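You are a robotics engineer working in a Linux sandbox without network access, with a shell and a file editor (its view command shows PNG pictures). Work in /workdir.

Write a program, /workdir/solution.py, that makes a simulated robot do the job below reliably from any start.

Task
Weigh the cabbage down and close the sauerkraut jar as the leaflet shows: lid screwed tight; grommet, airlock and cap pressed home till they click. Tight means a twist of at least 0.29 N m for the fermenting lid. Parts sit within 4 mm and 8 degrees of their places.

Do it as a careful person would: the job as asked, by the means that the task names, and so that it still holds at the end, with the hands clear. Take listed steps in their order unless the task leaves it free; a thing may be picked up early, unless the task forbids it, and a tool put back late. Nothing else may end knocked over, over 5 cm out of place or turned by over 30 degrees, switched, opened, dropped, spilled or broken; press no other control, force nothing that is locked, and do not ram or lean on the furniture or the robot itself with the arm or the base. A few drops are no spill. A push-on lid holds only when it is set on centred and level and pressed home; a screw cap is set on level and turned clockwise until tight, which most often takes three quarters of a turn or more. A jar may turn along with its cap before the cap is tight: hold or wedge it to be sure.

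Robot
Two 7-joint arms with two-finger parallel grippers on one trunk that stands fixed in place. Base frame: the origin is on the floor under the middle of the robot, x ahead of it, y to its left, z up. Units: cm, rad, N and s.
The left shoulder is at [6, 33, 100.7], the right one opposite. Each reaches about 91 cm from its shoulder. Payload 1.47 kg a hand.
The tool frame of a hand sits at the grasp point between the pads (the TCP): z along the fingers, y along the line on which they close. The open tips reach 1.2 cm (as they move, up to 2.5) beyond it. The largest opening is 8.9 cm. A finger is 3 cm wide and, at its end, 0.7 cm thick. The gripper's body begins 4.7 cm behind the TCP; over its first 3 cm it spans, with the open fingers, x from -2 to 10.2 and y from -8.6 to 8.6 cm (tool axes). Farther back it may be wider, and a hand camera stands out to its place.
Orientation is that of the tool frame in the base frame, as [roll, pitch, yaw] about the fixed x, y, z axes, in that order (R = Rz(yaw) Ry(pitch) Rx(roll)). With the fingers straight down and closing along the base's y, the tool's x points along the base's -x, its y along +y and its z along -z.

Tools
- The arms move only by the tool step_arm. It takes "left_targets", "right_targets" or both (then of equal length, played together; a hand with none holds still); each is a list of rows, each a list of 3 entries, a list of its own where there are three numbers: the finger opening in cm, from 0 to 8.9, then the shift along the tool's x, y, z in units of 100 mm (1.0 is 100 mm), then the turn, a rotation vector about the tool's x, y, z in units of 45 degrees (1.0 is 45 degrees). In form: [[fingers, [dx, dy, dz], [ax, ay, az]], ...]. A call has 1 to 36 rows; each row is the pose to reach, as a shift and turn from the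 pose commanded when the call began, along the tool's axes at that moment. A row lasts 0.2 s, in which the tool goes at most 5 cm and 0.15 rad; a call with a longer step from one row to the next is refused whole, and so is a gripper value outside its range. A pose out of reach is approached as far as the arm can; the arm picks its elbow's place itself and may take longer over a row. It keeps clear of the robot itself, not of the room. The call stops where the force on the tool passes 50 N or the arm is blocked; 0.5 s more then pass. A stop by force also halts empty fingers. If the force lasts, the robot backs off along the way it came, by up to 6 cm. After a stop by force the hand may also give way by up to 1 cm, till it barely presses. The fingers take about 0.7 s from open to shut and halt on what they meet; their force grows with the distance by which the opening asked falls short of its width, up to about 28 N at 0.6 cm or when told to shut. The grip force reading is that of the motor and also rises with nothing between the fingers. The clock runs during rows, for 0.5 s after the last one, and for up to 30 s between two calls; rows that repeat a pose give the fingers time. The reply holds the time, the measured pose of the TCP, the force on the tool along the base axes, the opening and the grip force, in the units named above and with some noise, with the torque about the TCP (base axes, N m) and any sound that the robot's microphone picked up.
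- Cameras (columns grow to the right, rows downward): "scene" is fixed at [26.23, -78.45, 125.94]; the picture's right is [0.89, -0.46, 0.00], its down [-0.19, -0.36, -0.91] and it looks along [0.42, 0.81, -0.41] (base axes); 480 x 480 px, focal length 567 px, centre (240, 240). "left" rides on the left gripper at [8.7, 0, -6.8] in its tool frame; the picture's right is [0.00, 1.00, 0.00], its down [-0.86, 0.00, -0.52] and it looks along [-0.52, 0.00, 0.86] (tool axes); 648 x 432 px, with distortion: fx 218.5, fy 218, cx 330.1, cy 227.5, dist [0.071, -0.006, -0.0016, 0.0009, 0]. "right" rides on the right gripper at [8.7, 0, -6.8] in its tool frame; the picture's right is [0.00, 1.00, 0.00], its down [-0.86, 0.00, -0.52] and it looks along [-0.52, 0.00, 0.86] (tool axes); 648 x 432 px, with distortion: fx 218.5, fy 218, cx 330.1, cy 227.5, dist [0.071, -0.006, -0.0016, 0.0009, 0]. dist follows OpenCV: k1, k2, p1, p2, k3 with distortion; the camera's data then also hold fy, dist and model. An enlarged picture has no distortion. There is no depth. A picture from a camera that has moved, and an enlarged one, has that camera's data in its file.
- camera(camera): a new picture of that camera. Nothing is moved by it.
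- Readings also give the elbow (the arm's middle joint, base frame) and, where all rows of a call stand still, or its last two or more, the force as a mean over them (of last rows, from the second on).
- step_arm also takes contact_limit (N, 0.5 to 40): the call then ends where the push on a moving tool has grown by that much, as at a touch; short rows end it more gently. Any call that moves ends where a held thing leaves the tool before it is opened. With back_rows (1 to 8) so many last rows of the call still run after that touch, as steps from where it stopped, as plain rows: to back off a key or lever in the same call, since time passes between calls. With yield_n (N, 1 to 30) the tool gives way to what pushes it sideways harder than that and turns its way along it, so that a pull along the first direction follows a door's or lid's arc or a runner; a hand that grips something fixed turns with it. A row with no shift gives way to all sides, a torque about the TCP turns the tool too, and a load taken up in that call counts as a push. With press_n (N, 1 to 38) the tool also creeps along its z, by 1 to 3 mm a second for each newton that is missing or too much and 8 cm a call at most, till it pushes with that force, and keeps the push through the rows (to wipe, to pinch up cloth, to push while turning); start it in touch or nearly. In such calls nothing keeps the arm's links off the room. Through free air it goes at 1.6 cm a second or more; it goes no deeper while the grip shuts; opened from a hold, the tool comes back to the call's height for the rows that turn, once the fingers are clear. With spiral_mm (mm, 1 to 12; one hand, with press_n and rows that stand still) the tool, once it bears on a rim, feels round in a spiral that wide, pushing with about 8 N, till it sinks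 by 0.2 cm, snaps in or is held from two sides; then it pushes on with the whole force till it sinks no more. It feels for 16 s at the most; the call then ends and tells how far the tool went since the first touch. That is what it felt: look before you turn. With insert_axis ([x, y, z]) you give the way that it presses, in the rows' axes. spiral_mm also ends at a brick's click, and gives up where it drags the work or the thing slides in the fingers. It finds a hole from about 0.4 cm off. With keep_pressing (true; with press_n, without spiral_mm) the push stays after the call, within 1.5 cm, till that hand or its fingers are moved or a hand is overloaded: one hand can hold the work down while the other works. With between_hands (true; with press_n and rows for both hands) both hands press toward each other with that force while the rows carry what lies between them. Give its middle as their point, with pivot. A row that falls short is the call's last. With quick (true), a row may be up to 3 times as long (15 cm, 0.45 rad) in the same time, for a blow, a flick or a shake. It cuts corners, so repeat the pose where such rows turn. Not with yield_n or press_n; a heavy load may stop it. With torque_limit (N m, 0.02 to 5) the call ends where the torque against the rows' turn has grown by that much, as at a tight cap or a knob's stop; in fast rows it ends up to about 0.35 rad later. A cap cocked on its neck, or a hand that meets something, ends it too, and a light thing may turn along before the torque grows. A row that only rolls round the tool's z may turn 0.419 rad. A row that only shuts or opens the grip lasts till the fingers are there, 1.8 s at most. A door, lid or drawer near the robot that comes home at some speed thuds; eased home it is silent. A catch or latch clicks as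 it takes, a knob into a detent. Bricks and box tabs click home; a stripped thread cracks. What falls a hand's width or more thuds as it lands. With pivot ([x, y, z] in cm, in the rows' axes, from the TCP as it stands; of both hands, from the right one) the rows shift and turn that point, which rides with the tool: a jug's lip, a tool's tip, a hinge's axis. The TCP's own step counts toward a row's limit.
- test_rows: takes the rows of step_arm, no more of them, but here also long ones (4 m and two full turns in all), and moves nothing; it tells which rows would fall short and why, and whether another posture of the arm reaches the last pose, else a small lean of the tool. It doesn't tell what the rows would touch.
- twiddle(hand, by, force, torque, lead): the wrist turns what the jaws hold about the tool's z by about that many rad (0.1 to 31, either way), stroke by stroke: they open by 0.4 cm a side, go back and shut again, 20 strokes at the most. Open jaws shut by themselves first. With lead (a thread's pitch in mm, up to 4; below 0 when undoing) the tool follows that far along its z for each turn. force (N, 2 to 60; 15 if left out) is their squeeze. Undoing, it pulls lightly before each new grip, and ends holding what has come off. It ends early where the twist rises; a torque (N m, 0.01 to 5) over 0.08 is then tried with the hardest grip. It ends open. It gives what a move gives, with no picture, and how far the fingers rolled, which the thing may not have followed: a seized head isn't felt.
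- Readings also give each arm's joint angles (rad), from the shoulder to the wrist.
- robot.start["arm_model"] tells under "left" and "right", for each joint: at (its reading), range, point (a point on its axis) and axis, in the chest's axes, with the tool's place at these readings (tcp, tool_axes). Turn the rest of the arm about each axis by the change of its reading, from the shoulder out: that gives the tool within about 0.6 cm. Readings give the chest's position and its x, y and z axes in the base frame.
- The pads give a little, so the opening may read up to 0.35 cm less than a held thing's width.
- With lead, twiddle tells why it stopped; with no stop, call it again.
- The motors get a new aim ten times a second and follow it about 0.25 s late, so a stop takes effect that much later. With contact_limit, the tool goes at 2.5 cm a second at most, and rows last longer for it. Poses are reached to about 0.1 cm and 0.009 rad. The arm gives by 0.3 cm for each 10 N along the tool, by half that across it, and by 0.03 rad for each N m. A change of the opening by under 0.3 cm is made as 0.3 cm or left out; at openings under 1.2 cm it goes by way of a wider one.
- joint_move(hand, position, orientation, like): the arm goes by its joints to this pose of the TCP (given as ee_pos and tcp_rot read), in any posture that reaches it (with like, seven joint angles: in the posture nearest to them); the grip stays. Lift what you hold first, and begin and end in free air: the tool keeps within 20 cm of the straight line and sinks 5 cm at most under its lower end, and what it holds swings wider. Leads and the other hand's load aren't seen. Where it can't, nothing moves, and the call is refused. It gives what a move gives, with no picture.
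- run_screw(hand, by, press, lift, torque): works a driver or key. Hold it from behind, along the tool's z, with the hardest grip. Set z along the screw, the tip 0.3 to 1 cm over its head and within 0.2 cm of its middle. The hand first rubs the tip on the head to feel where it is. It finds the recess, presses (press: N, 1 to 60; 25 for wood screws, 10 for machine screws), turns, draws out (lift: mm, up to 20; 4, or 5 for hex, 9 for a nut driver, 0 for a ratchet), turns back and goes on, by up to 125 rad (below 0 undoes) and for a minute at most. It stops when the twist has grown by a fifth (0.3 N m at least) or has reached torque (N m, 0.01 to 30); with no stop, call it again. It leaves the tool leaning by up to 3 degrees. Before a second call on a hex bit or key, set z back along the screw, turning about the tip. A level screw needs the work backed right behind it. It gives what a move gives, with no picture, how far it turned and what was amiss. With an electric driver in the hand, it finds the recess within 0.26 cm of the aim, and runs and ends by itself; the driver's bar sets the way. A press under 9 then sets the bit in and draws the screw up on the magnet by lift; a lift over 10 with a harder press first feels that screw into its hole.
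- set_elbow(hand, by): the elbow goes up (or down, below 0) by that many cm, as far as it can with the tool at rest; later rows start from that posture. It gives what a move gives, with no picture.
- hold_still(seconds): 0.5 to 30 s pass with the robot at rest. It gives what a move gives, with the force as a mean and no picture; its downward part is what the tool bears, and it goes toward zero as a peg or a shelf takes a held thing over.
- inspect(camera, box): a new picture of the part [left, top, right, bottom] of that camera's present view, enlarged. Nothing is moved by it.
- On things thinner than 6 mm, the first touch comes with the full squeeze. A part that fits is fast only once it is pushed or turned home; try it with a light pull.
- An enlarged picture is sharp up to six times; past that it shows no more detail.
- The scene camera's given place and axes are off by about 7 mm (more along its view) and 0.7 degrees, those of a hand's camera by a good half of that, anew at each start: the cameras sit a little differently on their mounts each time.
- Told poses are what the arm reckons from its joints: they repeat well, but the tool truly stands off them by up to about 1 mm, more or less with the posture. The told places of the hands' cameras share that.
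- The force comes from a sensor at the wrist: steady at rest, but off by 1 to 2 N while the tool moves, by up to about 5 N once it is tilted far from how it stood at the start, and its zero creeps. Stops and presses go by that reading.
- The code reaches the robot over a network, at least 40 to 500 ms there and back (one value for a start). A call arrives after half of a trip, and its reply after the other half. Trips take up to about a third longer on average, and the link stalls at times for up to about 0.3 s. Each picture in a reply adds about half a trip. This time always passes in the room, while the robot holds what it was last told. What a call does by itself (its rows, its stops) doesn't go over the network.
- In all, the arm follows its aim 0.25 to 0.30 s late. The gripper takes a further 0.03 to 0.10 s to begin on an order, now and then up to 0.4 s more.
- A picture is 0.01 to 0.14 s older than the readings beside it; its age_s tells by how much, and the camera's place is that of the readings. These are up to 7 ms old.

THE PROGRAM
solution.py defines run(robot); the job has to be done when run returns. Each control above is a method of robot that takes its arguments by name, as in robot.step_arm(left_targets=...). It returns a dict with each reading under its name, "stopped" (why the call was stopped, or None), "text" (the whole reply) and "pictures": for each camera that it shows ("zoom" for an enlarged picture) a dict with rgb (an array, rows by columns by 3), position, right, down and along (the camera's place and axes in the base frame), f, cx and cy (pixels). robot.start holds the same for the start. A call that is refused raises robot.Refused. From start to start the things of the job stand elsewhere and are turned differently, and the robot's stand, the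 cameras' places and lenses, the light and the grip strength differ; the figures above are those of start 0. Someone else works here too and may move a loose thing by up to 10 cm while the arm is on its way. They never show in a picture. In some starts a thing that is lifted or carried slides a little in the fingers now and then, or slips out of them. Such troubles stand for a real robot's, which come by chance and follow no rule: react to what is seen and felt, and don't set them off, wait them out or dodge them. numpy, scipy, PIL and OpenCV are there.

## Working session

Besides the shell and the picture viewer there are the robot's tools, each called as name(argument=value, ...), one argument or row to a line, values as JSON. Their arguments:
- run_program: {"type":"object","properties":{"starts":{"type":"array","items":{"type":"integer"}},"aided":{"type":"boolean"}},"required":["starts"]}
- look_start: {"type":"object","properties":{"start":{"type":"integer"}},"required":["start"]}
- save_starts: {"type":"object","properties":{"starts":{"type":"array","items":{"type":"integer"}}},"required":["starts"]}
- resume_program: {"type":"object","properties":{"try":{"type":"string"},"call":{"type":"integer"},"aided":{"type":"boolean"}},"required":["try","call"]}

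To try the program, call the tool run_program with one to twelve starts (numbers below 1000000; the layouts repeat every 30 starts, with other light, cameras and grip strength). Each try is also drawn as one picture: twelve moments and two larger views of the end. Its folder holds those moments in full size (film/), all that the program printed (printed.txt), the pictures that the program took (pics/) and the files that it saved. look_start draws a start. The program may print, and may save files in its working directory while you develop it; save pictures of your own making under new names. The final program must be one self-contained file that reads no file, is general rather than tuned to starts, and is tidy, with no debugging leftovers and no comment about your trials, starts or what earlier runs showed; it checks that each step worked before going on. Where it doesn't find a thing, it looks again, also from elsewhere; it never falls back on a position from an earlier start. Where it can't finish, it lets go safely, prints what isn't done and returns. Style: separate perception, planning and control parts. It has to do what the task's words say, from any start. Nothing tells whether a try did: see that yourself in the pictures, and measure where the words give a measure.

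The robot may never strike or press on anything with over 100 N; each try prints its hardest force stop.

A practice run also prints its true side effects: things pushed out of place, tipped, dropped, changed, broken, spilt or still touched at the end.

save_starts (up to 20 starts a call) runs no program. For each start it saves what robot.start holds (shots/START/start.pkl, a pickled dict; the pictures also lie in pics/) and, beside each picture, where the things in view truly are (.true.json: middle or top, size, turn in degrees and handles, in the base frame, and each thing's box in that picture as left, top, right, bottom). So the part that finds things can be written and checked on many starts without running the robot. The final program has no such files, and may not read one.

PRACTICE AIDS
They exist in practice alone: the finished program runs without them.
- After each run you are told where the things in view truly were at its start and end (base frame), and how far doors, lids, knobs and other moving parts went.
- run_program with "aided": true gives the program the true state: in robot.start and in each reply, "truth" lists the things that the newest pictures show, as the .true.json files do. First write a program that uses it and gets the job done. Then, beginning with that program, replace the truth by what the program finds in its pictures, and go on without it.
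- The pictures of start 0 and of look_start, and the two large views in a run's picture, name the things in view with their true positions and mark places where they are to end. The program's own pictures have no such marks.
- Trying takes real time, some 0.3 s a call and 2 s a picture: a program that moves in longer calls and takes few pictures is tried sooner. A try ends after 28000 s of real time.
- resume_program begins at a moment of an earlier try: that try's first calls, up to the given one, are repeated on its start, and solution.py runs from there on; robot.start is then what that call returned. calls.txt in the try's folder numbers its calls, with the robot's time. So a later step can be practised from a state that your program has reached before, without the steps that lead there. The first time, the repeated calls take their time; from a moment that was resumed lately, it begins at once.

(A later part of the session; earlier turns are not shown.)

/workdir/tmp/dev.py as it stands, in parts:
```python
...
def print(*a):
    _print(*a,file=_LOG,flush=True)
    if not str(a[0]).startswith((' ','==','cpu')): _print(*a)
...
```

run_program(
  starts=[122,123,124,125,126,127,128,129,130,131,132,133],
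)

```text
start 122: the program ran to its end; ended at 659 s after 345 calls; force stops 0; side effects: none; picture: runs/078_start122/film.png
truly, at the start (base frame, cm): press disc middle [62.5, 3.5, 76.7], turned -90.0 degrees; half weight middle [62.5, 12.4, 76.5], turned -90.0 degrees; half weight middle [73.0, 12.4, 76.5], turned -90.0 degrees; sealing ring middle [62.5, -7.6, 75.4], turned -90.0 degrees; float bell middle [60.0, -29.0, 76.5], turned -90.0 degrees; fermenting lid middle [62.5, -19.8, 76.6], turned -90.0 degrees; rubber grommet middle [74.0, -25.0, 77.4], turned -90.0 degrees; airlock cup middle [74.0, -30.8, 78.9], turned -90.0 degrees; dust cap middle [66.5, -31.2, 75.6], turned -90.0 degrees
truly, at the end (base frame, cm): press disc middle [81.4, -9.1, 85.3], turned -93.0 degrees; half weight middle [81.7, -7.0, 85.4], turned 87.0 degrees; half weight middle [81.2, -11.1, 85.4], turned -96.0 degrees; sealing ring middle [81.5, -9.1, 87.3], turned -92.0 degrees; float bell middle [81.5, -9.1, 93.1], turned -91.0 degrees; fermenting lid middle [81.5, -9.0, 88.0], turned 156.0 degrees; rubber grommet middle [81.5, -9.0, 89.6], turned -65.0 degrees; airlock cup middle [81.5, -9.0, 92.2], turned -90.0 degrees; dust cap middle [81.5, -9.0, 95.5], turned -90.0 degrees; slate slab middle [73.5, -9.0, 75.7], turned -90.0 degrees; sauerkraut jar middle [81.5, -9.0, 81.3], turned -94.0 degrees
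The lid is tight; it bore 0.54 N m.
The dust cap has caught on the rim; lining it up again.
The jar is closed.

start 123: the program ran to its end; ended at 676 s after 341 calls; force stops 0; side effects: none; picture: runs/078_start123/film.png
truly, at the start (base frame, cm): press disc middle [62.5, 3.5, 76.7], turned -90.0 degrees; half weight middle [62.5, 12.4, 76.5], turned -90.0 degrees; half weight middle [73.0, 12.4, 76.5], turned -90.0 degrees; sealing ring middle [62.5, -7.6, 75.4], turned -90.0 degrees; float bell middle [60.0, -29.0, 76.5], turned -90.0 degrees; fermenting lid middle [62.5, -19.8, 76.6], turned -90.0 degrees; rubber grommet middle [74.0, -25.0, 77.4], turned -90.0 degrees; airlock cup middle [74.0, -30.8, 78.9], turned -90.0 degrees; dust cap middle [66.5, -31.2, 75.6], turned -90.0 degrees
truly, at the end (base frame, cm): press disc middle [81.5, -9.0, 85.3], turned -92.0 degrees; half weight middle [81.6, -6.9, 85.4], turned 89.0 degrees; half weight middle [81.4, -11.0, 85.4], turned -95.0 degrees; sealing ring middle [81.5, -9.0, 87.3], turned -94.0 degrees; float bell middle [81.4, -9.1, 93.1], turned -90.0 degrees; fermenting lid middle [81.5, -9.0, 88.0], turned 171.0 degrees; rubber grommet middle [81.5, -9.0, 89.7], turned -59.0 degrees; airlock cup middle [81.5, -9.0, 92.2], turned -90.0 degrees; dust cap middle [81.5, -9.0, 95.5], turned -90.0 degrees; slate slab middle [73.5, -9.0, 75.7], turned -90.0 degrees; sauerkraut jar middle [81.5, -9.0, 81.3], turned -94.0 degrees
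The lid is tight; it bore 0.47 N m.
The dust cap has caught on the rim; lining it up again.
The jar is closed.

start 124: the program ran to its end; ended at 620 s after 304 calls; force stops 0; side effects: none; picture: runs/078_start124/film.png
truly, at the start (base frame, cm): press disc middle [62.5, 3.5, 76.7], turned -90.0 degrees; half weight middle [62.5, 12.4, 76.5], turned -90.0 degrees; half weight middle [73.0, 12.4, 76.5], turned -90.0 degrees; sealing ring middle [62.5, -7.6, 75.4], turned -90.0 degrees; float bell middle [60.0, -29.0, 76.5], turned -90.0 degrees; fermenting lid middle [62.5, -19.8, 76.6], turned -90.0 degrees; rubber grommet middle [74.0, -25.0, 77.4], turned -90.0 degrees; airlock cup middle [74.0, -30.8, 78.9], turned -90.0 degrees; dust cap middle [66.5, -31.2, 75.6], turned -90.0 degrees
truly, at the end (base frame, cm): press disc middle [81.5, -9.0, 85.3], turned -94.0 degrees; half weight middle [81.6, -6.9, 85.4], turned 88.0 degrees; half weight middle [81.4, -11.0, 85.4], turned -95.0 degrees; sealing ring middle [81.4, -9.0, 87.3], turned -91.0 degrees; float bell middle [81.4, -9.1, 93.1], turned -90.0 degrees; fermenting lid middle [81.5, -9.0, 88.0], turned 174.0 degrees; rubber grommet middle [81.5, -9.0, 89.7], turned -58.0 degrees; airlock cup middle [81.5, -9.0, 92.2], turned -86.0 degrees; dust cap middle [81.5, -9.0, 95.5], turned -90.0 degrees; slate slab middle [73.5, -9.0, 75.7], turned -90.0 degrees; sauerkraut jar middle [81.5, -9.0, 81.3], turned -94.0 degrees
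The lid is tight; it bore 0.47 N m.
The jar is closed.

start 125: the program ran to its end; ended at 795 s after 434 calls; force stops 0; side effects: none; picture: runs/078_start125/film.png
truly, at the start (base frame, cm): press disc middle [62.5, 3.5, 76.7], turned -90.0 degrees; half weight middle [62.5, 12.4, 76.5], turned -90.0 degrees; half weight middle [73.0, 12.4, 76.5], turned -90.0 degrees; sealing ring middle [62.5, -7.6, 75.4], turned -90.0 degrees; float bell middle [60.0, -29.0, 76.5], turned -90.0 degrees; fermenting lid middle [62.5, -19.8, 76.6], turned -90.0 degrees; rubber grommet middle [74.0, -25.0, 77.4], turned -90.0 degrees; airlock cup middle [74.0, -30.8, 78.9], turned -90.0 degrees; dust cap middle [66.5, -31.2, 75.6], turned -90.0 degrees
truly, at the end (base frame, cm): press disc middle [81.6, -9.1, 85.3], turned -94.0 degrees; half weight middle [81.7, -7.1, 85.4], turned 90.0 degrees; half weight middle [81.6, -11.2, 85.4], turned -92.0 degrees; sealing ring middle [81.6, -9.0, 87.3], turned -92.0 degrees; float bell middle [81.5, -9.1, 93.1], turned -90.0 degrees; fermenting lid middle [81.5, -9.0, 88.0], turned 171.0 degrees; rubber grommet middle [81.5, -9.0, 89.6], turned -58.0 degrees; airlock cup middle [81.5, -9.0, 92.2], turned -95.0 degrees; dust cap middle [81.5, -9.0, 95.5], turned -90.0 degrees; slate slab middle [73.5, -9.0, 75.7], turned -90.0 degrees; sauerkraut jar middle [81.5, -9.0, 81.3], turned -94.0 degrees
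Trying again: the half weight slipped out of the fingers.
The half weight does not sit right yet.
The lid is tight; it bore 0.43 N m.
Trying again: the airlock cup slipped out of the fingers.
The dust cap has caught on the rim; lining it up again.
The jar is closed.

start 126: the program ran to its end; ended at 565 s after 312 calls; force stops 0; side effects: none; picture: runs/078_start126/film.png
truly, at the start (base frame, cm): press disc middle [62.5, 3.5, 76.7], turned -90.0 degrees; half weight middle [62.5, 12.4, 76.5], turned -90.0 degrees; half weight middle [73.0, 12.4, 76.5], turned -90.0 degrees; sealing ring middle [62.5, -7.6, 75.4], turned -90.0 degrees; float bell middle [60.0, -29.0, 76.5], turned -90.0 degrees; fermenting lid middle [62.5, -19.8, 76.6], turned -90.0 degrees; rubber grommet middle [74.0, -25.0, 77.4], turned -90.0 degrees; airlock cup middle [74.0, -30.8, 78.9], turned -90.0 degrees; dust cap middle [66.5, -31.2, 75.6], turned -90.0 degrees
truly, at the end (base frame, cm): press disc middle [81.5, -9.1, 85.3], turned -94.0 degrees; half weight middle [81.7, -7.0, 85.4], turned 87.0 degrees; half weight middle [81.4, -11.2, 85.4], turned -95.0 degrees; sealing ring middle [81.5, -8.9, 87.3], turned -94.0 degrees; float bell middle [81.5, -9.2, 93.1], turned -91.0 degrees; fermenting lid middle [81.5, -9.0, 88.0], turned 171.0 degrees; rubber grommet middle [81.5, -9.0, 89.6], turned -58.0 degrees; airlock cup middle [81.5, -9.0, 92.2], turned -90.0 degrees; dust cap middle [81.5, -9.0, 95.5], turned -90.0 degrees; slate slab middle [73.5, -9.0, 75.7], turned -90.0 degrees; sauerkraut jar middle [81.5, -9.0, 81.3], turned -94.0 degrees
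The lid is tight; it bore 0.43 N m.
The jar is closed.

start 127: the program ran to its end; ended at 667 s after 342 calls; force stops 0; side effects: none; picture: runs/078_start127/film.png
truly, at the start (base frame, cm): press disc middle [62.5, 3.5, 76.7], turned -90.0 degrees; half weight middle [62.5, 12.4, 76.5], turned -90.0 degrees; half weight middle [73.0, 12.4, 76.5], turned -90.0 degrees; sealing ring middle [62.5, -7.6, 75.4], turned -90.0 degrees; float bell middle [60.0, -29.0, 76.5], turned -90.0 degrees; fermenting lid middle [62.5, -19.8, 76.6], turned -90.0 degrees; rubber grommet middle [74.0, -25.0, 77.4], turned -90.0 degrees; airlock cup middle [74.0, -30.8, 78.9], turned -90.0 degrees; dust cap middle [66.5, -31.2, 75.6], turned -90.0 degrees
truly, at the end (base frame, cm): press disc middle [81.4, -9.0, 85.3], turned -94.0 degrees; half weight middle [81.7, -7.0, 85.4], turned 86.0 degrees; half weight middle [81.4, -11.2, 85.4], turned -95.0 degrees; sealing ring middle [81.6, -9.0, 87.3], turned -89.0 degrees; float bell middle [81.4, -9.1, 93.1], turned -89.0 degrees; fermenting lid middle [81.5, -9.0, 88.0], turned 175.0 degrees; rubber grommet middle [81.5, -9.0, 89.6], turned -64.0 degrees; airlock cup middle [81.5, -9.0, 92.2], turned -90.0 degrees; dust cap middle [81.5, -9.0, 95.5], turned -90.0 degrees; slate slab middle [73.5, -9.0, 75.7], turned -90.0 degrees; sauerkraut jar middle [81.5, -9.0, 81.3], turned -94.0 degrees
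The lid is tight; it bore 0.52 N m.
The jar is closed.

start 128: the program ran to its end; ended at 707 s after 321 calls; force stops 0; side effects: none; picture: runs/078_start128/film.png
truly, at the start (base frame, cm): press disc middle [62.5, 3.5, 76.7], turned -90.0 degrees; half weight middle [62.5, 12.4, 76.5], turned -90.0 degrees; half weight middle [73.0, 12.4, 76.5], turned -90.0 degrees; sealing ring middle [62.5, -7.6, 75.4], turned -90.0 degrees; float bell middle [60.0, -29.0, 76.5], turned -90.0 degrees; fermenting lid middle [62.5, -19.8, 76.6], turned -90.0 degrees; rubber grommet middle [74.0, -25.0, 77.4], turned -90.0 degrees; airlock cup middle [74.0, -30.8, 78.9], turned -90.0 degrees; dust cap middle [66.5, -31.2, 75.6], turned -90.0 degrees; slate slab middle [73.5, -9.0, 75.7], turned -90.0 degrees
truly, at the end (base frame, cm): press disc middle [81.7, -9.0, 85.3], turned -94.0 degrees; half weight middle [81.9, -7.0, 85.4], turned 87.0 degrees; half weight middle [81.6, -11.1, 85.4], turned -92.0 degrees; sealing ring middle [81.6, -9.0, 87.3], turned -93.0 degrees; float bell middle [81.5, -9.1, 93.1], turned -90.0 degrees; fermenting lid middle [81.5, -9.0, 88.0], turned 171.0 degrees; rubber grommet middle [81.5, -9.0, 89.7], turned -66.0 degrees; airlock cup middle [81.5, -9.0, 92.2], turned -87.0 degrees; dust cap middle [81.5, -9.0, 95.5], turned -90.0 degrees; slate slab middle [73.5, -9.0, 75.7], turned -90.0 degrees; sauerkraut jar middle [81.5, -9.0, 81.3], turned -94.0 degrees
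The lid is tight; it bore 0.46 N m.
The jar is closed.

start 129: the program ran to its end; ended at 643 s after 323 calls; force stops 0; side effects: none; picture: runs/078_start129/film.png
truly, at the start (base frame, cm): press disc middle [62.5, 3.5, 76.7], turned -90.0 degrees; half weight middle [62.5, 12.4, 76.5], turned -90.0 degrees; half weight middle [73.0, 12.4, 76.5], turned -90.0 degrees; sealing ring middle [62.5, -7.6, 75.4], turned -90.0 degrees; float bell middle [60.0, -29.0, 76.5], turned -90.0 degrees; fermenting lid middle [62.5, -19.8, 76.6], turned -90.0 degrees; rubber grommet middle [74.0, -25.0, 77.4], turned -90.0 degrees; airlock cup middle [74.0, -30.8, 78.9], turned -90.0 degrees; dust cap middle [66.5, -31.2, 75.6], turned -90.0 degrees
truly, at the end (base frame, cm): press disc middle [81.5, -9.1, 85.3], turned -94.0 degrees; half weight middle [81.6, -6.9, 85.4], turned 86.0 degrees; half weight middle [81.3, -11.1, 85.4], turned -97.0 degrees; sealing ring middle [81.5, -9.1, 87.3], turned -93.0 degrees; float bell middle [81.5, -9.1, 93.1], turned -91.0 degrees; fermenting lid middle [81.5, -9.0, 88.0], turned 174.0 degrees; rubber grommet middle [81.5, -9.0, 89.6], turned -66.0 degrees; airlock cup middle [81.5, -9.0, 92.2], turned -85.0 degrees; dust cap middle [81.5, -9.0, 95.5], turned -90.0 degrees; slate slab middle [73.5, -9.0, 75.7], turned -90.0 degrees; sauerkraut jar middle [81.5, -9.0, 81.3], turned -94.0 degrees
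Trying again: the half weight slipped out of the fingers.
The lid is tight; it bore 0.45 N m.
The jar is closed.

start 130: the program ran to its end; ended at 714 s after 383 calls; force stops 0; side effects: none; picture: runs/078_start130/film.png
truly, at the start (base frame, cm): press disc middle [62.5, 3.5, 76.7], turned -90.0 degrees; half weight middle [62.5, 12.4, 76.5], turned -90.0 degrees; half weight middle [73.0, 12.4, 76.5], turned -90.0 degrees; sealing ring middle [62.5, -7.6, 75.4], turned -90.0 degrees; float bell middle [60.0, -29.0, 76.5], turned -90.0 degrees; fermenting lid middle [62.5, -19.8, 76.6], turned -90.0 degrees; rubber grommet middle [74.0, -25.0, 77.4], turned -90.0 degrees; airlock cup middle [74.0, -30.8, 78.9], turned -90.0 degrees; dust cap middle [66.5, -31.2, 75.6], turned -90.0 degrees
truly, at the end (base frame, cm): press disc middle [81.6, -9.1, 85.3], turned -95.0 degrees; half weight middle [81.7, -6.9, 85.4], turned 87.0 degrees; half weight middle [81.4, -11.1, 85.4], turned -93.0 degrees; sealing ring middle [81.5, -9.0, 87.3], turned -102.0 degrees; float bell middle [81.5, -9.0, 93.1], turned -91.0 degrees; fermenting lid middle [81.5, -9.0, 88.0], turned 173.0 degrees; rubber grommet middle [81.5, -9.0, 89.7], turned -56.0 degrees; airlock cup middle [81.5, -9.0, 92.2], turned -85.0 degrees; dust cap middle [81.5, -9.0, 95.5], turned -90.0 degrees; slate slab middle [73.5, -9.0, 75.7], turned -90.0 degrees; sauerkraut jar middle [81.5, -9.0, 81.3], turned -94.0 degrees
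The half weight does not sit right yet.
Trying again: the sealing ring slipped out of the fingers.
The lid is tight; it bore 0.48 N m.
The jar is closed.

start 131: the program ran to its end; ended at 594 s after 335 calls; force stops 0; side effects: none; picture: runs/078_start131/film.png
truly, at the start (base frame, cm): press disc middle [62.5, 3.5, 76.7], turned -90.0 degrees; half weight middle [62.5, 12.4, 76.5], turned -90.0 degrees; half weight middle [73.0, 12.4, 76.5], turned -90.0 degrees; sealing ring middle [62.5, -7.6, 75.4], turned -90.0 degrees; float bell middle [60.0, -29.0, 76.5], turned -90.0 degrees; fermenting lid middle [62.5, -19.8, 76.6], turned -90.0 degrees; rubber grommet middle [74.0, -25.0, 77.4], turned -90.0 degrees; airlock cup middle [74.0, -30.8, 78.9], turned -90.0 degrees; dust cap middle [66.5, -31.2, 75.6], turned -90.0 degrees
truly, at the end (base frame, cm): press disc middle [81.6, -9.0, 85.3], turned -94.0 degrees; half weight middle [81.6, -6.9, 85.4], turned 89.0 degrees; half weight middle [81.3, -11.2, 85.4], turned -94.0 degrees; sealing ring middle [81.5, -9.0, 87.3], turned -89.0 degrees; float bell middle [81.4, -9.2, 93.1], turned -89.0 degrees; fermenting lid middle [81.5, -9.0, 88.0], turned 171.0 degrees; rubber grommet middle [81.5, -9.0, 89.7], turned -56.0 degrees; airlock cup middle [81.5, -9.0, 92.2], turned -88.0 degrees; dust cap middle [81.5, -9.0, 95.5], turned -82.0 degrees; slate slab middle [73.5, -9.0, 75.7], turned -90.0 degrees; sauerkraut jar middle [81.5, -9.0, 81.3], turned -94.0 degrees
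The lid is tight; it bore 0.45 N m.
The jar is closed.

start 132: the program ran to its end; ended at 708 s after 401 calls; force stops 0; side effects: none; picture: runs/078_start132/film.png
truly, at the start (base frame, cm): press disc middle [62.5, 3.5, 76.7], turned -90.0 degrees; half weight middle [62.5, 12.4, 76.5], turned -90.0 degrees; half weight middle [73.0, 12.4, 76.5], turned -90.0 degrees; sealing ring middle [62.5, -7.6, 75.4], turned -90.0 degrees; float bell middle [60.0, -29.0, 76.5], turned -90.0 degrees; fermenting lid middle [62.5, -19.8, 76.6], turned -90.0 degrees; rubber grommet middle [74.0, -25.0, 77.4], turned -90.0 degrees; airlock cup middle [74.0, -30.8, 78.9], turned -90.0 degrees; dust cap middle [66.5, -31.2, 75.6], turned -90.0 degrees
truly, at the end (base frame, cm): press disc middle [81.6, -8.9, 85.3], turned -96.0 degrees; half weight middle [81.7, -6.9, 85.4], turned 88.0 degrees; half weight middle [81.3, -11.0, 85.4], turned -97.0 degrees; sealing ring middle [81.5, -9.0, 87.3], turned -88.0 degrees; float bell middle [81.3, -9.0, 93.1], turned -89.0 degrees; fermenting lid middle [81.5, -9.0, 88.0], turned 175.0 degrees; rubber grommet middle [81.5, -9.0, 89.6], turned -65.0 degrees; airlock cup middle [81.5, -9.0, 92.2], turned -86.0 degrees; dust cap middle [81.5, -9.0, 95.5], turned -90.0 degrees; slate slab middle [73.5, -9.0, 75.7], turned -90.0 degrees; sauerkraut jar middle [81.5, -9.0, 81.3], turned -94.0 degrees
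Trying again: the half weight slipped out of the fingers.
The half weight does not sit right yet.
Trying again: the lid slipped out of the fingers.
The lid is tight; it bore 0.46 N m.
The jar is closed.

start 133: the program ran to its end; ended at 713 s after 346 calls; force stops 0; side effects: none; picture: runs/078_start133/film.png
truly, at the start (base frame, cm): press disc middle [62.5, 3.5, 76.7], turned -90.0 degrees; half weight middle [62.5, 12.4, 76.5], turned -90.0 degrees; half weight middle [73.0, 12.4, 76.5], turned -90.0 degrees; sealing ring middle [62.5, -7.6, 75.4], turned -90.0 degrees; float bell middle [60.0, -29.0, 76.5], turned -90.0 degrees; fermenting lid middle [62.5, -19.8, 76.6], turned -90.0 degrees; rubber grommet middle [74.0, -25.0, 77.4], turned -90.0 degrees; airlock cup middle [74.0, -30.8, 78.9], turned -90.0 degrees; dust cap middle [66.5, -31.2, 75.6], turned -90.0 degrees
truly, at the end (base frame, cm): press disc middle [81.6, -9.2, 85.3], turned -93.0 degrees; half weight middle [81.9, -7.1, 85.4], turned 87.0 degrees; half weight middle [81.5, -11.2, 85.4], turned -94.0 degrees; sealing ring middle [81.6, -9.1, 87.3], turned -92.0 degrees; float bell middle [81.6, -9.2, 93.1], turned -91.0 degrees; fermenting lid middle [81.5, -9.0, 88.0], turned 175.0 degrees; rubber grommet middle [81.5, -9.1, 89.6], turned -66.0 degrees; airlock cup middle [81.5, -9.1, 92.2], turned -89.0 degrees; dust cap middle [81.5, -9.1, 95.5], turned -89.0 degrees; slate slab middle [73.5, -9.0, 75.7], turned -90.0 degrees; sauerkraut jar middle [81.5, -9.0, 81.3], turned -94.0 degrees
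The lid is tight; it bore 0.58 N m.
The dust cap has caught on the rim; lining it up again.
The jar is closed.
```

```bash
cd /workdir; cp solution.py tmp/solution_078.py
```

```text
(no output)
```

run_program(
  starts=[20,21,22,23,24,25,26,27,28,29],
)

```text
start 20: the program ran to its end; ended at 640 s after 353 calls; force stops 0; side effects: none; picture: runs/079_start20/film.png
truly, at the start (base frame, cm): press disc middle [62.5, 3.5, 76.7], turned -90.0 degrees; half weight middle [62.5, 12.4, 76.5], turned -90.0 degrees; half weight middle [73.0, 12.4, 76.5], turned -90.0 degrees; sealing ring middle [62.5, -7.6, 75.4], turned -90.0 degrees; float bell middle [60.0, -29.0, 76.5], turned -90.0 degrees; fermenting lid middle [62.5, -19.8, 76.6], turned -90.0 degrees; rubber grommet middle [74.0, -25.0, 77.4], turned -90.0 degrees; airlock cup middle [74.0, -30.8, 78.9], turned -90.0 degrees; dust cap middle [66.5, -31.2, 75.6], turned -90.0 degrees
truly, at the end (base frame, cm): press disc middle [81.5, -9.0, 85.3], turned -94.0 degrees; half weight middle [81.5, -7.0, 85.4], turned 89.0 degrees; half weight middle [81.4, -11.1, 85.4], turned -92.0 degrees; sealing ring middle [81.5, -9.0, 87.3], turned -94.0 degrees; float bell middle [81.5, -9.1, 93.1], turned -90.0 degrees; fermenting lid middle [81.5, -9.0, 88.0], turned 171.0 degrees; rubber grommet middle [81.5, -9.0, 89.6], turned -57.0 degrees; airlock cup middle [81.5, -9.0, 92.2], turned -85.0 degrees; dust cap middle [81.5, -9.0, 95.5], turned -90.0 degrees; slate slab middle [73.5, -9.0, 75.7], turned -90.0 degrees; sauerkraut jar middle [81.5, -9.0, 81.3], turned -94.0 degrees
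The lid is tight; it bore 0.55 N m.
The jar is closed.

start 21: the program ran to its end; ended at 623 s after 317 calls; force stops 0; side effects: none; picture: runs/079_start21/film.png
truly, at the start (base frame, cm): press disc middle [62.5, 3.5, 76.7], turned -90.0 degrees; half weight middle [62.5, 12.4, 76.5], turned -90.0 degrees; half weight middle [73.0, 12.4, 76.5], turned -90.0 degrees; sealing ring middle [62.5, -7.6, 75.4], turned -90.0 degrees; float bell middle [60.0, -29.0, 76.5], turned -90.0 degrees; fermenting lid middle [62.5, -19.8, 76.6], turned -90.0 degrees; rubber grommet middle [74.0, -25.0, 77.4], turned -90.0 degrees; airlock cup middle [74.0, -30.8, 78.9], turned -90.0 degrees; dust cap middle [66.5, -31.2, 75.6], turned -90.0 degrees
truly, at the end (base frame, cm): press disc middle [81.5, -9.0, 85.3], turned -94.0 degrees; half weight middle [81.6, -6.9, 85.4], turned 88.0 degrees; half weight middle [81.3, -11.1, 85.4], turned -94.0 degrees; sealing ring middle [81.5, -8.9, 87.3], turned -93.0 degrees; float bell middle [81.5, -9.0, 93.1], turned -91.0 degrees; fermenting lid middle [81.5, -9.0, 88.0], turned 172.0 degrees; rubber grommet middle [81.5, -9.0, 89.6], turned -59.0 degrees; airlock cup middle [81.5, -9.0, 92.2], turned -85.0 degrees; dust cap middle [81.5, -9.0, 95.5], turned -91.0 degrees; slate slab middle [73.5, -9.0, 75.7], turned -90.0 degrees; sauerkraut jar middle [81.5, -9.0, 81.3], turned -94.0 degrees
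The lid is tight; it bore 0.49 N m.
The jar is closed.

start 22: the program ran to its end; ended at 580 s after 325 calls; force stops 0; side effects: none; picture: runs/079_start22/film.png
truly, at the start (base frame, cm): press disc middle [62.5, 3.5, 76.7], turned -90.0 degrees; half weight middle [62.5, 12.4, 76.5], turned -90.0 degrees; half weight middle [73.0, 12.4, 76.5], turned -90.0 degrees; sealing ring middle [62.5, -7.6, 75.4], turned -90.0 degrees; float bell middle [60.0, -29.0, 76.5], turned -90.0 degrees; fermenting lid middle [62.5, -19.8, 76.6], turned -90.0 degrees; rubber grommet middle [74.0, -25.0, 77.4], turned -90.0 degrees; airlock cup middle [74.0, -30.8, 78.9], turned -90.0 degrees; dust cap middle [66.5, -31.2, 75.6], turned -90.0 degrees
truly, at the end (base frame, cm): press disc middle [81.6, -9.0, 85.3], turned -92.0 degrees; half weight middle [81.7, -6.9, 85.4], turned 90.0 degrees; half weight middle [81.6, -11.1, 85.4], turned -92.0 degrees; sealing ring middle [81.5, -9.0, 87.3], turned -90.0 degrees; float bell middle [81.4, -9.0, 93.1], turned -91.0 degrees; fermenting lid middle [81.5, -9.0, 88.0], turned 172.0 degrees; rubber grommet middle [81.5, -9.0, 89.6], turned -59.0 degrees; airlock cup middle [81.5, -9.0, 92.2], turned -90.0 degrees; dust cap middle [81.5, -9.0, 95.5], turned -90.0 degrees; slate slab middle [73.5, -9.0, 75.7], turned -90.0 degrees; sauerkraut jar middle [81.5, -9.0, 81.3], turned -94.0 degrees
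The lid is tight; it bore 0.49 N m.
The jar is closed.

start 23: the program ran to its end; ended at 673 s after 365 calls; force stops 0; side effects: none; picture: runs/079_start23/film.png
truly, at the start (base frame, cm): press disc middle [62.5, 3.5, 76.7], turned -90.0 degrees; half weight middle [62.5, 12.4, 76.5], turned -90.0 degrees; half weight middle [73.0, 12.4, 76.5], turned -90.0 degrees; sealing ring middle [62.5, -7.6, 75.4], turned -90.0 degrees; float bell middle [60.0, -29.0, 76.5], turned -90.0 degrees; fermenting lid middle [62.5, -19.8, 76.6], turned -90.0 degrees; rubber grommet middle [74.0, -25.0, 77.4], turned -90.0 degrees; airlock cup middle [74.0, -30.8, 78.9], turned -90.0 degrees; dust cap middle [66.5, -31.2, 75.6], turned -90.0 degrees; slate slab middle [73.5, -9.0, 75.7], turned -90.0 degrees
truly, at the end (base frame, cm): press disc middle [81.5, -9.0, 85.3], turned -92.0 degrees; half weight middle [81.6, -6.9, 85.4], turned 89.0 degrees; half weight middle [81.3, -11.0, 85.4], turned -96.0 degrees; sealing ring middle [81.4, -9.0, 87.3], turned -101.0 degrees; float bell middle [81.4, -9.0, 93.1], turned -90.0 degrees; fermenting lid middle [81.5, -9.0, 88.0], turned 171.0 degrees; rubber grommet middle [81.5, -9.0, 89.7], turned -60.0 degrees; airlock cup middle [81.5, -9.0, 92.2], turned -89.0 degrees; dust cap middle [81.5, -9.0, 95.5], turned -91.0 degrees; slate slab middle [73.5, -9.0, 75.7], turned -90.0 degrees; sauerkraut jar middle [81.5, -9.0, 81.3], turned -94.0 degrees
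Trying again: the half weight slipped out of the fingers.
Trying again: the sealing ring slipped out of the fingers.
The lid is tight; it bore 0.58 N m.
The dust cap has caught on the rim; lining it up again.
The jar is closed.

start 24: the program ran to its end; ended at 686 s after 319 calls; force stops 0; side effects: none; picture: runs/079_start24/film.png
truly, at the start (base frame, cm): press disc middle [62.5, 3.5, 76.7], turned -90.0 degrees; half weight middle [62.5, 12.4, 76.5], turned -90.0 degrees; half weight middle [73.0, 12.4, 76.5], turned -90.0 degrees; sealing ring middle [62.5, -7.6, 75.4], turned -90.0 degrees; float bell middle [60.0, -29.0, 76.5], turned -90.0 degrees; fermenting lid middle [62.5, -19.8, 76.6], turned -90.0 degrees; rubber grommet middle [74.0, -25.0, 77.4], turned -90.0 degrees; airlock cup middle [74.0, -30.8, 78.9], turned -90.0 degrees; dust cap middle [66.5, -31.2, 75.6], turned -90.0 degrees
truly, at the end (base frame, cm): press disc middle [81.5, -9.0, 85.3], turned -94.0 degrees; half weight middle [81.7, -6.9, 85.4], turned 86.0 degrees; half weight middle [81.3, -11.1, 85.4], turned -96.0 degrees; sealing ring middle [81.4, -9.0, 87.3], turned -94.0 degrees; float bell middle [81.4, -9.0, 93.1], turned -91.0 degrees; fermenting lid middle [81.5, -9.0, 88.0], turned 171.0 degrees; rubber grommet middle [81.5, -9.0, 89.7], turned -68.0 degrees; airlock cup middle [81.5, -9.0, 92.2], turned -90.0 degrees; dust cap middle [81.5, -9.0, 95.5], turned -90.0 degrees; slate slab middle [73.5, -9.0, 75.7], turned -90.0 degrees; sauerkraut jar middle [81.5, -9.0, 81.3], turned -94.0 degrees
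The lid is tight; it bore 0.55 N m.
The dust cap has caught on the rim; lining it up again.
The jar is closed.

start 25: the program ran to its end; ended at 665 s after 341 calls; force stops 0; side effects: none; picture: runs/079_start25/film.png
truly, at the start (base frame, cm): press disc middle [62.5, 3.5, 76.7], turned -90.0 degrees; half weight middle [62.5, 12.4, 76.5], turned -90.0 degrees; half weight middle [73.0, 12.4, 76.5], turned -90.0 degrees; sealing ring middle [62.5, -7.6, 75.4], turned -90.0 degrees; float bell middle [60.0, -29.0, 76.5], turned -90.0 degrees; fermenting lid middle [62.5, -19.8, 76.6], turned -90.0 degrees; rubber grommet middle [74.0, -25.0, 77.4], turned -90.0 degrees; airlock cup middle [74.0, -30.8, 78.9], turned -90.0 degrees; dust cap middle [66.5, -31.2, 75.6], turned -90.0 degrees
truly, at the end (base frame, cm): press disc middle [81.5, -9.0, 85.3], turned -94.0 degrees; half weight middle [81.6, -6.9, 85.4], turned 86.0 degrees; half weight middle [81.4, -11.1, 85.4], turned -93.0 degrees; sealing ring middle [81.6, -9.0, 87.3], turned -93.0 degrees; float bell middle [81.5, -9.1, 93.1], turned -91.0 degrees; fermenting lid middle [81.5, -9.0, 88.0], turned 173.0 degrees; rubber grommet middle [81.5, -9.0, 89.6], turned -67.0 degrees; airlock cup middle [81.5, -9.0, 92.2], turned -89.0 degrees; dust cap middle [81.5, -9.0, 95.5], turned -90.0 degrees; slate slab middle [73.5, -9.0, 75.7], turned -90.0 degrees; sauerkraut jar middle [81.5, -9.0, 81.3], turned -94.0 degrees
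The lid is tight; it bore 0.54 N m.
The dust cap has caught on the rim; lining it up again.
The jar is closed.

start 26: the program ran to its end; ended at 693 s after 338 calls; force stops 0; side effects: none; picture: runs/079_start26/film.png
truly, at the start (base frame, cm): press disc middle [62.5, 3.5, 76.7], turned -90.0 degrees; half weight middle [62.5, 12.4, 76.5], turned -90.0 degrees; half weight middle [73.0, 12.4, 76.5], turned -90.0 degrees; sealing ring middle [62.5, -7.6, 75.4], turned -90.0 degrees; float bell middle [60.0, -29.0, 76.5], turned -90.0 degrees; fermenting lid middle [62.5, -19.8, 76.6], turned -90.0 degrees; rubber grommet middle [74.0, -25.0, 77.4], turned -90.0 degrees; airlock cup middle [74.0, -30.8, 78.9], turned -90.0 degrees; dust cap middle [66.5, -31.2, 75.6], turned -90.0 degrees; slate slab middle [73.5, -9.0, 75.7], turned -90.0 degrees
truly, at the end (base frame, cm): press disc middle [81.4, -9.0, 85.3], turned -94.0 degrees; half weight middle [81.6, -6.9, 85.4], turned 87.0 degrees; half weight middle [81.5, -11.0, 85.4], turned -95.0 degrees; sealing ring middle [81.6, -9.1, 87.3], turned -84.0 degrees; float bell middle [81.5, -9.0, 93.1], turned -91.0 degrees; fermenting lid middle [81.5, -9.0, 88.0], turned 172.0 degrees; rubber grommet middle [81.5, -9.0, 89.6], turned -69.0 degrees; airlock cup middle [81.5, -9.0, 92.2], turned -90.0 degrees; dust cap middle [81.5, -9.0, 95.5], turned -90.0 degrees; slate slab middle [73.5, -9.0, 75.7], turned -90.0 degrees; sauerkraut jar middle [81.5, -9.0, 81.3], turned -94.0 degrees
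Trying again: the sealing ring slipped out of the fingers.
The lid is tight; it bore 0.44 N m.
The jar is closed.

start 27: the program ran to its end; ended at 606 s after 351 calls; force stops 0; side effects: none; picture: runs/079_start27/film.png
truly, at the start (base frame, cm): press disc middle [62.5, 3.5, 76.7], turned -90.0 degrees; half weight middle [62.5, 12.4, 76.5], turned -90.0 degrees; half weight middle [73.0, 12.4, 76.5], turned -90.0 degrees; sealing ring middle [62.5, -7.6, 75.4], turned -90.0 degrees; float bell middle [60.0, -29.0, 76.5], turned -90.0 degrees; fermenting lid middle [62.5, -19.8, 76.6], turned -90.0 degrees; rubber grommet middle [74.0, -25.0, 77.4], turned -90.0 degrees; airlock cup middle [74.0, -30.8, 78.9], turned -90.0 degrees; dust cap middle [66.5, -31.2, 75.6], turned -90.0 degrees
truly, at the end (base frame, cm): press disc middle [81.5, -9.2, 85.3], turned -93.0 degrees; half weight middle [81.7, -6.9, 85.4], turned 89.0 degrees; half weight middle [81.4, -11.2, 85.4], turned -94.0 degrees; sealing ring middle [81.5, -9.0, 87.3], turned -45.0 degrees; float bell middle [81.4, -9.0, 93.1], turned -90.0 degrees; fermenting lid middle [81.5, -9.0, 88.0], turned 171.0 degrees; rubber grommet middle [81.5, -9.0, 89.6], turned -65.0 degrees; airlock cup middle [81.5, -9.0, 92.2], turned -89.0 degrees; dust cap middle [81.5, -9.0, 95.5], turned -90.0 degrees; slate slab middle [73.5, -9.0, 75.7], turned -90.0 degrees; sauerkraut jar middle [81.5, -9.0, 81.3], turned -94.0 degrees
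The sealing ring does not sit right yet.
The lid is tight; it bore 0.45 N m.
The jar is closed.

start 28: the program ran to its end; ended at 672 s after 330 calls; force stops 0; side effects: none; picture: runs/079_start28/film.png
truly, at the start (base frame, cm): press disc middle [62.5, 3.5, 76.7], turned -90.0 degrees; half weight middle [62.5, 12.4, 76.5], turned -90.0 degrees; half weight middle [73.0, 12.4, 76.5], turned -90.0 degrees; sealing ring middle [62.5, -7.6, 75.4], turned -90.0 degrees; float bell middle [60.0, -29.0, 76.5], turned -90.0 degrees; fermenting lid middle [62.5, -19.8, 76.6], turned -90.0 degrees; rubber grommet middle [74.0, -25.0, 77.4], turned -90.0 degrees; airlock cup middle [74.0, -30.8, 78.9], turned -90.0 degrees; dust cap middle [66.5, -31.2, 75.6], turned -90.0 degrees; slate slab middle [73.5, -9.0, 75.7], turned -90.0 degrees
truly, at the end (base frame, cm): press disc middle [81.5, -9.1, 85.3], turned -94.0 degrees; half weight middle [81.7, -7.0, 85.4], turned 88.0 degrees; half weight middle [81.4, -11.2, 85.4], turned -94.0 degrees; sealing ring middle [81.5, -9.0, 87.3], turned -92.0 degrees; float bell middle [81.5, -9.1, 93.1], turned -91.0 degrees; fermenting lid middle [81.5, -9.0, 88.0], turned 171.0 degrees; rubber grommet middle [81.5, -9.0, 89.6], turned -68.0 degrees; airlock cup middle [81.5, -9.0, 92.2], turned -85.0 degrees; dust cap middle [81.5, -9.0, 95.5], turned -90.0 degrees; slate slab middle [73.5, -9.0, 75.7], turned -90.0 degrees; sauerkraut jar middle [81.5, -9.0, 81.3], turned -94.0 degrees
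The lid is tight; it bore 0.46 N m.
The jar is closed.

start 29: the program ran to its end; ended at 699 s after 351 calls; force stops 0; side effects: none; picture: runs/079_start29/film.png
truly, at the start (base frame, cm): press disc middle [62.5, 3.5, 76.7], turned -90.0 degrees; half weight middle [62.5, 12.4, 76.5], turned -90.0 degrees; half weight middle [73.0, 12.4, 76.5], turned -90.0 degrees; sealing ring middle [62.5, -7.6, 75.4], turned -90.0 degrees; float bell middle [60.0, -29.0, 76.5], turned -90.0 degrees; fermenting lid middle [62.5, -19.8, 76.6], turned -90.0 degrees; rubber grommet middle [74.0, -25.0, 77.4], turned -90.0 degrees; airlock cup middle [74.0, -30.8, 78.9], turned -90.0 degrees; dust cap middle [66.5, -31.2, 75.6], turned -90.0 degrees
truly, at the end (base frame, cm): press disc middle [81.6, -9.0, 85.3], turned -94.0 degrees; half weight middle [81.6, -7.0, 85.4], turned 89.0 degrees; half weight middle [81.5, -11.0, 85.4], turned -94.0 degrees; sealing ring middle [81.5, -9.0, 87.3], turned -101.0 degrees; float bell middle [81.5, -9.0, 93.1], turned -91.0 degrees; fermenting lid middle [81.5, -9.0, 88.0], turned 172.0 degrees; rubber grommet middle [81.5, -9.0, 89.6], turned -56.0 degrees; airlock cup middle [81.5, -9.0, 92.2], turned -86.0 degrees; dust cap middle [81.5, -9.0, 95.5], turned -90.0 degrees; slate slab middle [73.5, -9.0, 75.7], turned -90.0 degrees; sauerkraut jar middle [81.5, -9.0, 81.3], turned -94.0 degrees
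Trying again: the sealing ring slipped out of the fingers.
The lid is tight; it bore 0.45 N m.
The jar is closed.
```

View /workdir/runs/079_start27/film.png

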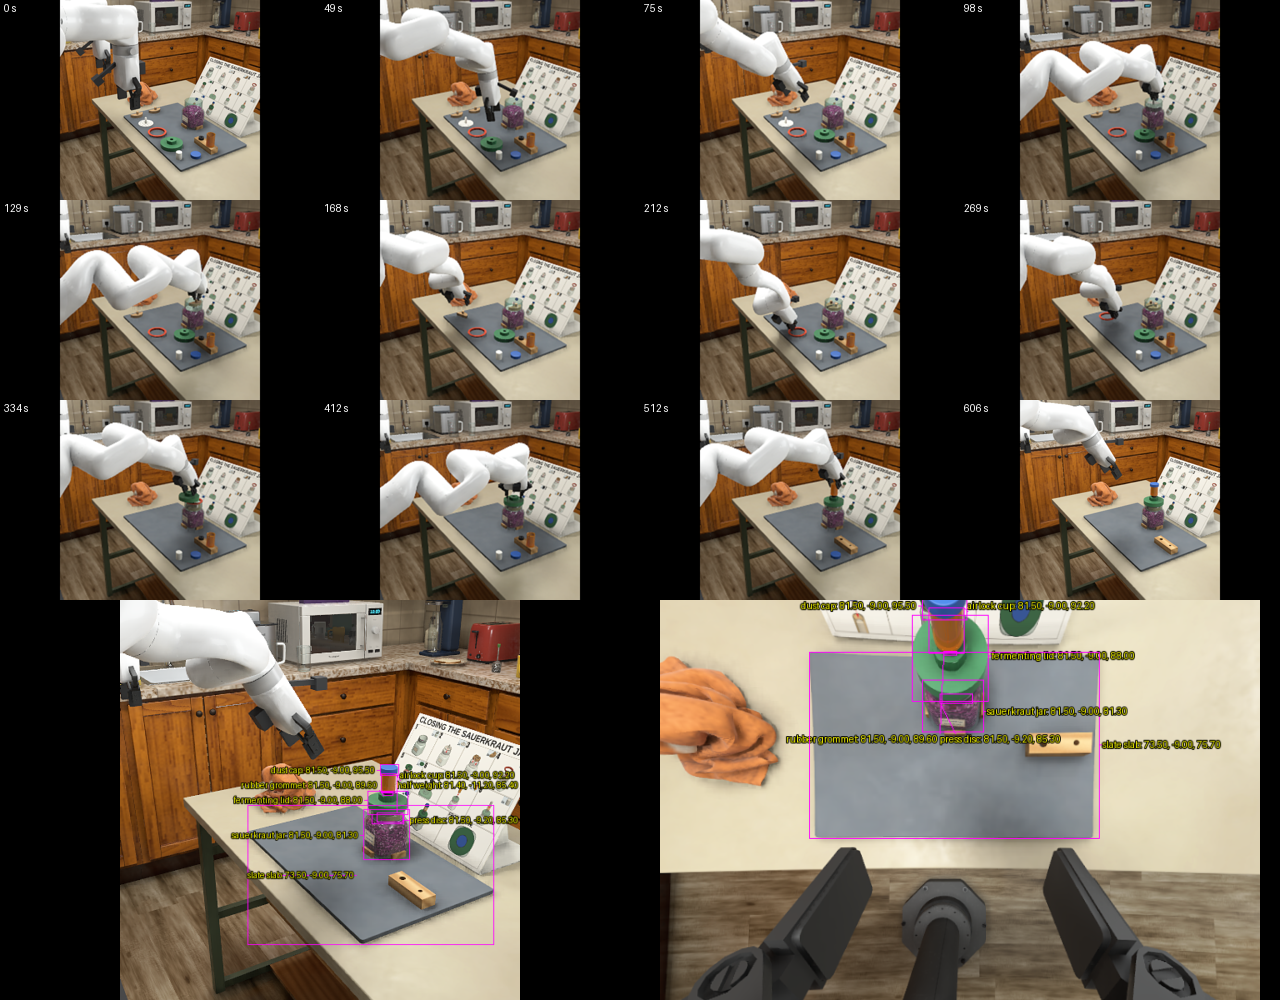

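```bash
cd /workdir; cmp solution.py tmp/solution_078.py && echo same; grep -n "truth\|open(\|pickle\|start [0-9]" solution.py; grep -n "print(" solution.py; ls runs/079_start27 runs/079_start27/film; for d in runs/078_* runs/079_*; do echo "$d slips=$(grep -c slipped $d/printed.txt) caught=$(grep -c caught $d/printed.txt) resit=$(grep -c 'not sit' $d/printed.txt)"; done; python3 - <<'E'
from PIL import Image
import glob
ims=[]
for s in range(20,30):
    im=Image.open(f'/workdir/runs/079_start{s}/film.png').convert('RGB')
    f=sorted(glob.glob(f'/workdir/runs/079_start{s}/film/*'))
    g=[x for x in f if x.endswith('.png')][-1]
    I=Image.open(g).convert('RGB'); ims.append(I.crop((int(I.width*.3),int(I.height*.3),I.width,int(I.height*.9))).resize((336,288)))
print(g,I.size)
S=Image.new('RGB',(336*5,288*2))
for k,i in enumerate(ims): S.paste(i,(336*(k%5),288*(k//5)))
S.save('/workdir/tmp/ends079.png')
E
```

```text
same
1829:                print(f"Trying again: {setback}.")
1927:            print(f"The {thing.name} has caught on the rim; lining it up again.")
1985:            print(f"Trying again: {setback}.")
1998:                print(f"The {item.thing.name} does not sit right yet.")
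2068:                print(f"The lid is tight; it bore {twist:.2f} N m.")
2098:        print("The jar is closed.")
2101:        print(f"Not finished: {trouble}. Not fitted: {missing or 'nothing'}.")
2105:            print(f"The hand could not be withdrawn: {trouble}.")
runs/079_start27:
calls.txt
film
film.png
pics
printed.txt
solution.py

runs/079_start27/film:
00_0s.png
01_49s.png
02_75s.png
03_98s.png
04_129s.png
05_168s.png
06_212s.png
07_269s.png
08_334s.png
09_412s.png
10_512s.png
11_606s.png
runs/078_start122 slips=0 caught=1 resit=0
runs/078_start123 slips=0 caught=1 resit=0
runs/078_start124 slips=0 caught=0 resit=0
runs/078_start125 slips=2 caught=1 resit=1
runs/078_start126 slips=0 caught=0 resit=0
runs/078_start127 slips=0 caught=0 resit=0
runs/078_start128 slips=0 caught=0 resit=0
runs/078_start129 slips=1 caught=0 resit=0
runs/078_start130 slips=1 caught=0 resit=1
runs/078_start131 slips=0 caught=0 resit=0
runs/078_start132 slips=2 caught=0 resit=1
runs/078_start133 slips=0 caught=1 resit=0
runs/079_start20 slips=0 caught=0 resit=0
runs/079_start21 slips=0 caught=0 resit=0
runs/079_start22 slips=0 caught=0 resit=0
runs/079_start23 slips=2 caught=1 resit=0
runs/079_start24 slips=0 caught=1 resit=0
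runs/079_start25 slips=0 caught=1 resit=0
runs/079_start26 slips=1 caught=0 resit=0
runs/079_start27 slips=0 caught=0 resit=1
runs/079_start28 slips=0 caught=0 resit=0
runs/079_start29 slips=1 caught=0 resit=0
/workdir/runs/079_start29/film/11_699s.png (640, 400)
```

View /workdir/tmp/ends079.png

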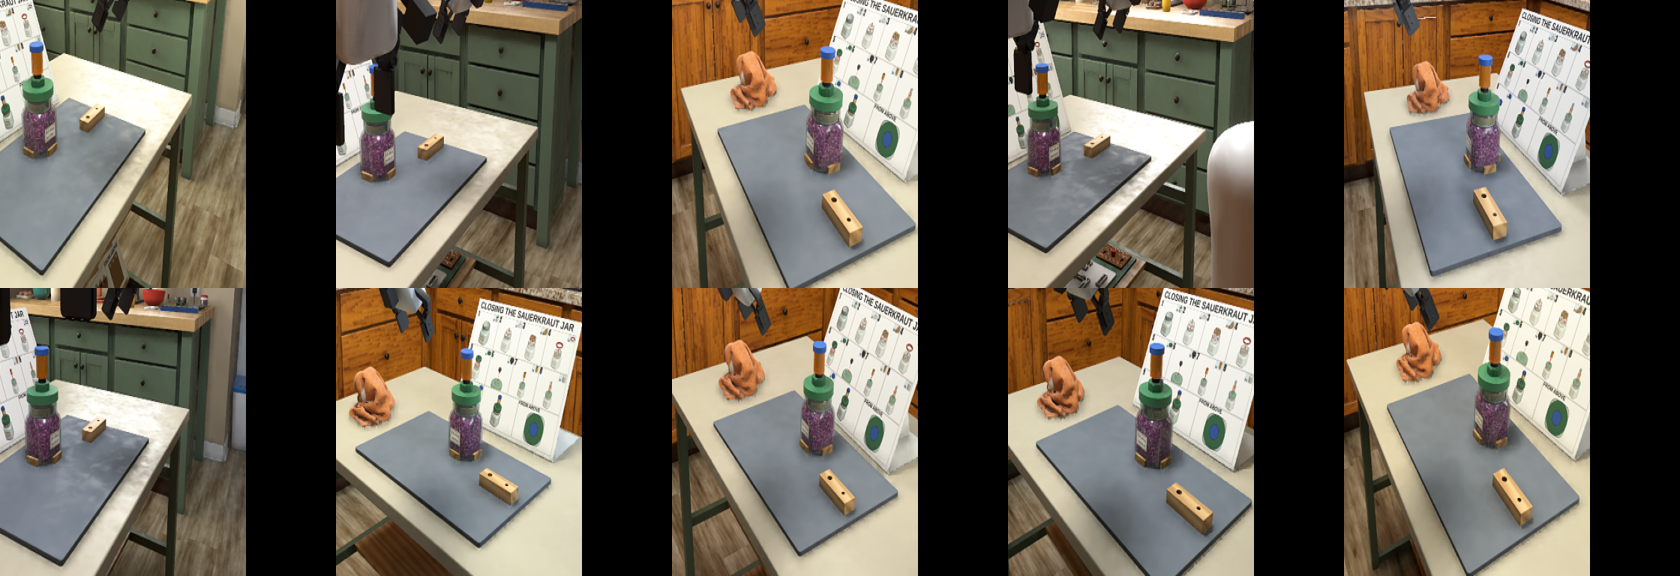

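```bash
cd /workdir; sed -n 1,36p runs/079_start27/calls.txt | cut -c1-170; ls runs/079_start27/pics | grep png | head -16
```

```text
1 2.8 s step_arm
2 7.2 s joint_move
3 8.2 s step_arm
4 8.2 s camera
5 34.8 s step_arm
6 34.8 s inspect
7 37.5 s step_arm
8 37.6 s inspect
9 41.4 s step_arm
10 41.5 s inspect
11 45.3 s step_arm
12 45.4 s inspect
13 49.2 s step_arm
14 49.3 s inspect
15 53.1 s step_arm
16 53.2 s inspect
17 58.3 s step_arm
18 61.7 s step_arm
19 62.9 s step_arm
20 63.7 s step_arm
21 64.6 s step_arm
22 66.0 s step_arm
23 69.3 s step_arm
24 69.4 s inspect
25 71.0 s step_arm
26 71.1 s inspect
27 74.7 s step_arm
28 74.8 s inspect
29 78.2 s step_arm
30 78.3 s camera
31 78.5 s inspect
32 80.7 s step_arm
33 82.8 s step_arm
34 82.9 s inspect
35 84.5 s step_arm
36 86.0 s step_arm
000_left.png
000_right.png
000_scene.png
005_right.png
008_zoom.png
010_zoom.png
013_zoom.png
015_zoom.png
018_zoom.png
020_zoom.png
031_zoom.png
033_zoom.png
036_zoom.png
038_right.png
039_zoom.png
043_zoom.png
```

```bash
cd /workdir; python3 - <<'E'
from PIL import Image
d='runs/079_start27/pics/'
names=['005_right','018_zoom','020_zoom','031_zoom','036_zoom','038_right']
S=Image.new('RGB',(480*3,320*2))
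for k,n in enumerate(names): S.paste(Image.open(d+n+'.png').convert('RGB').resize((480,320)),(480*(k%3),320*(k//3)))
S.save('tmp/m27.png')
E
```

```text
(no output)
```

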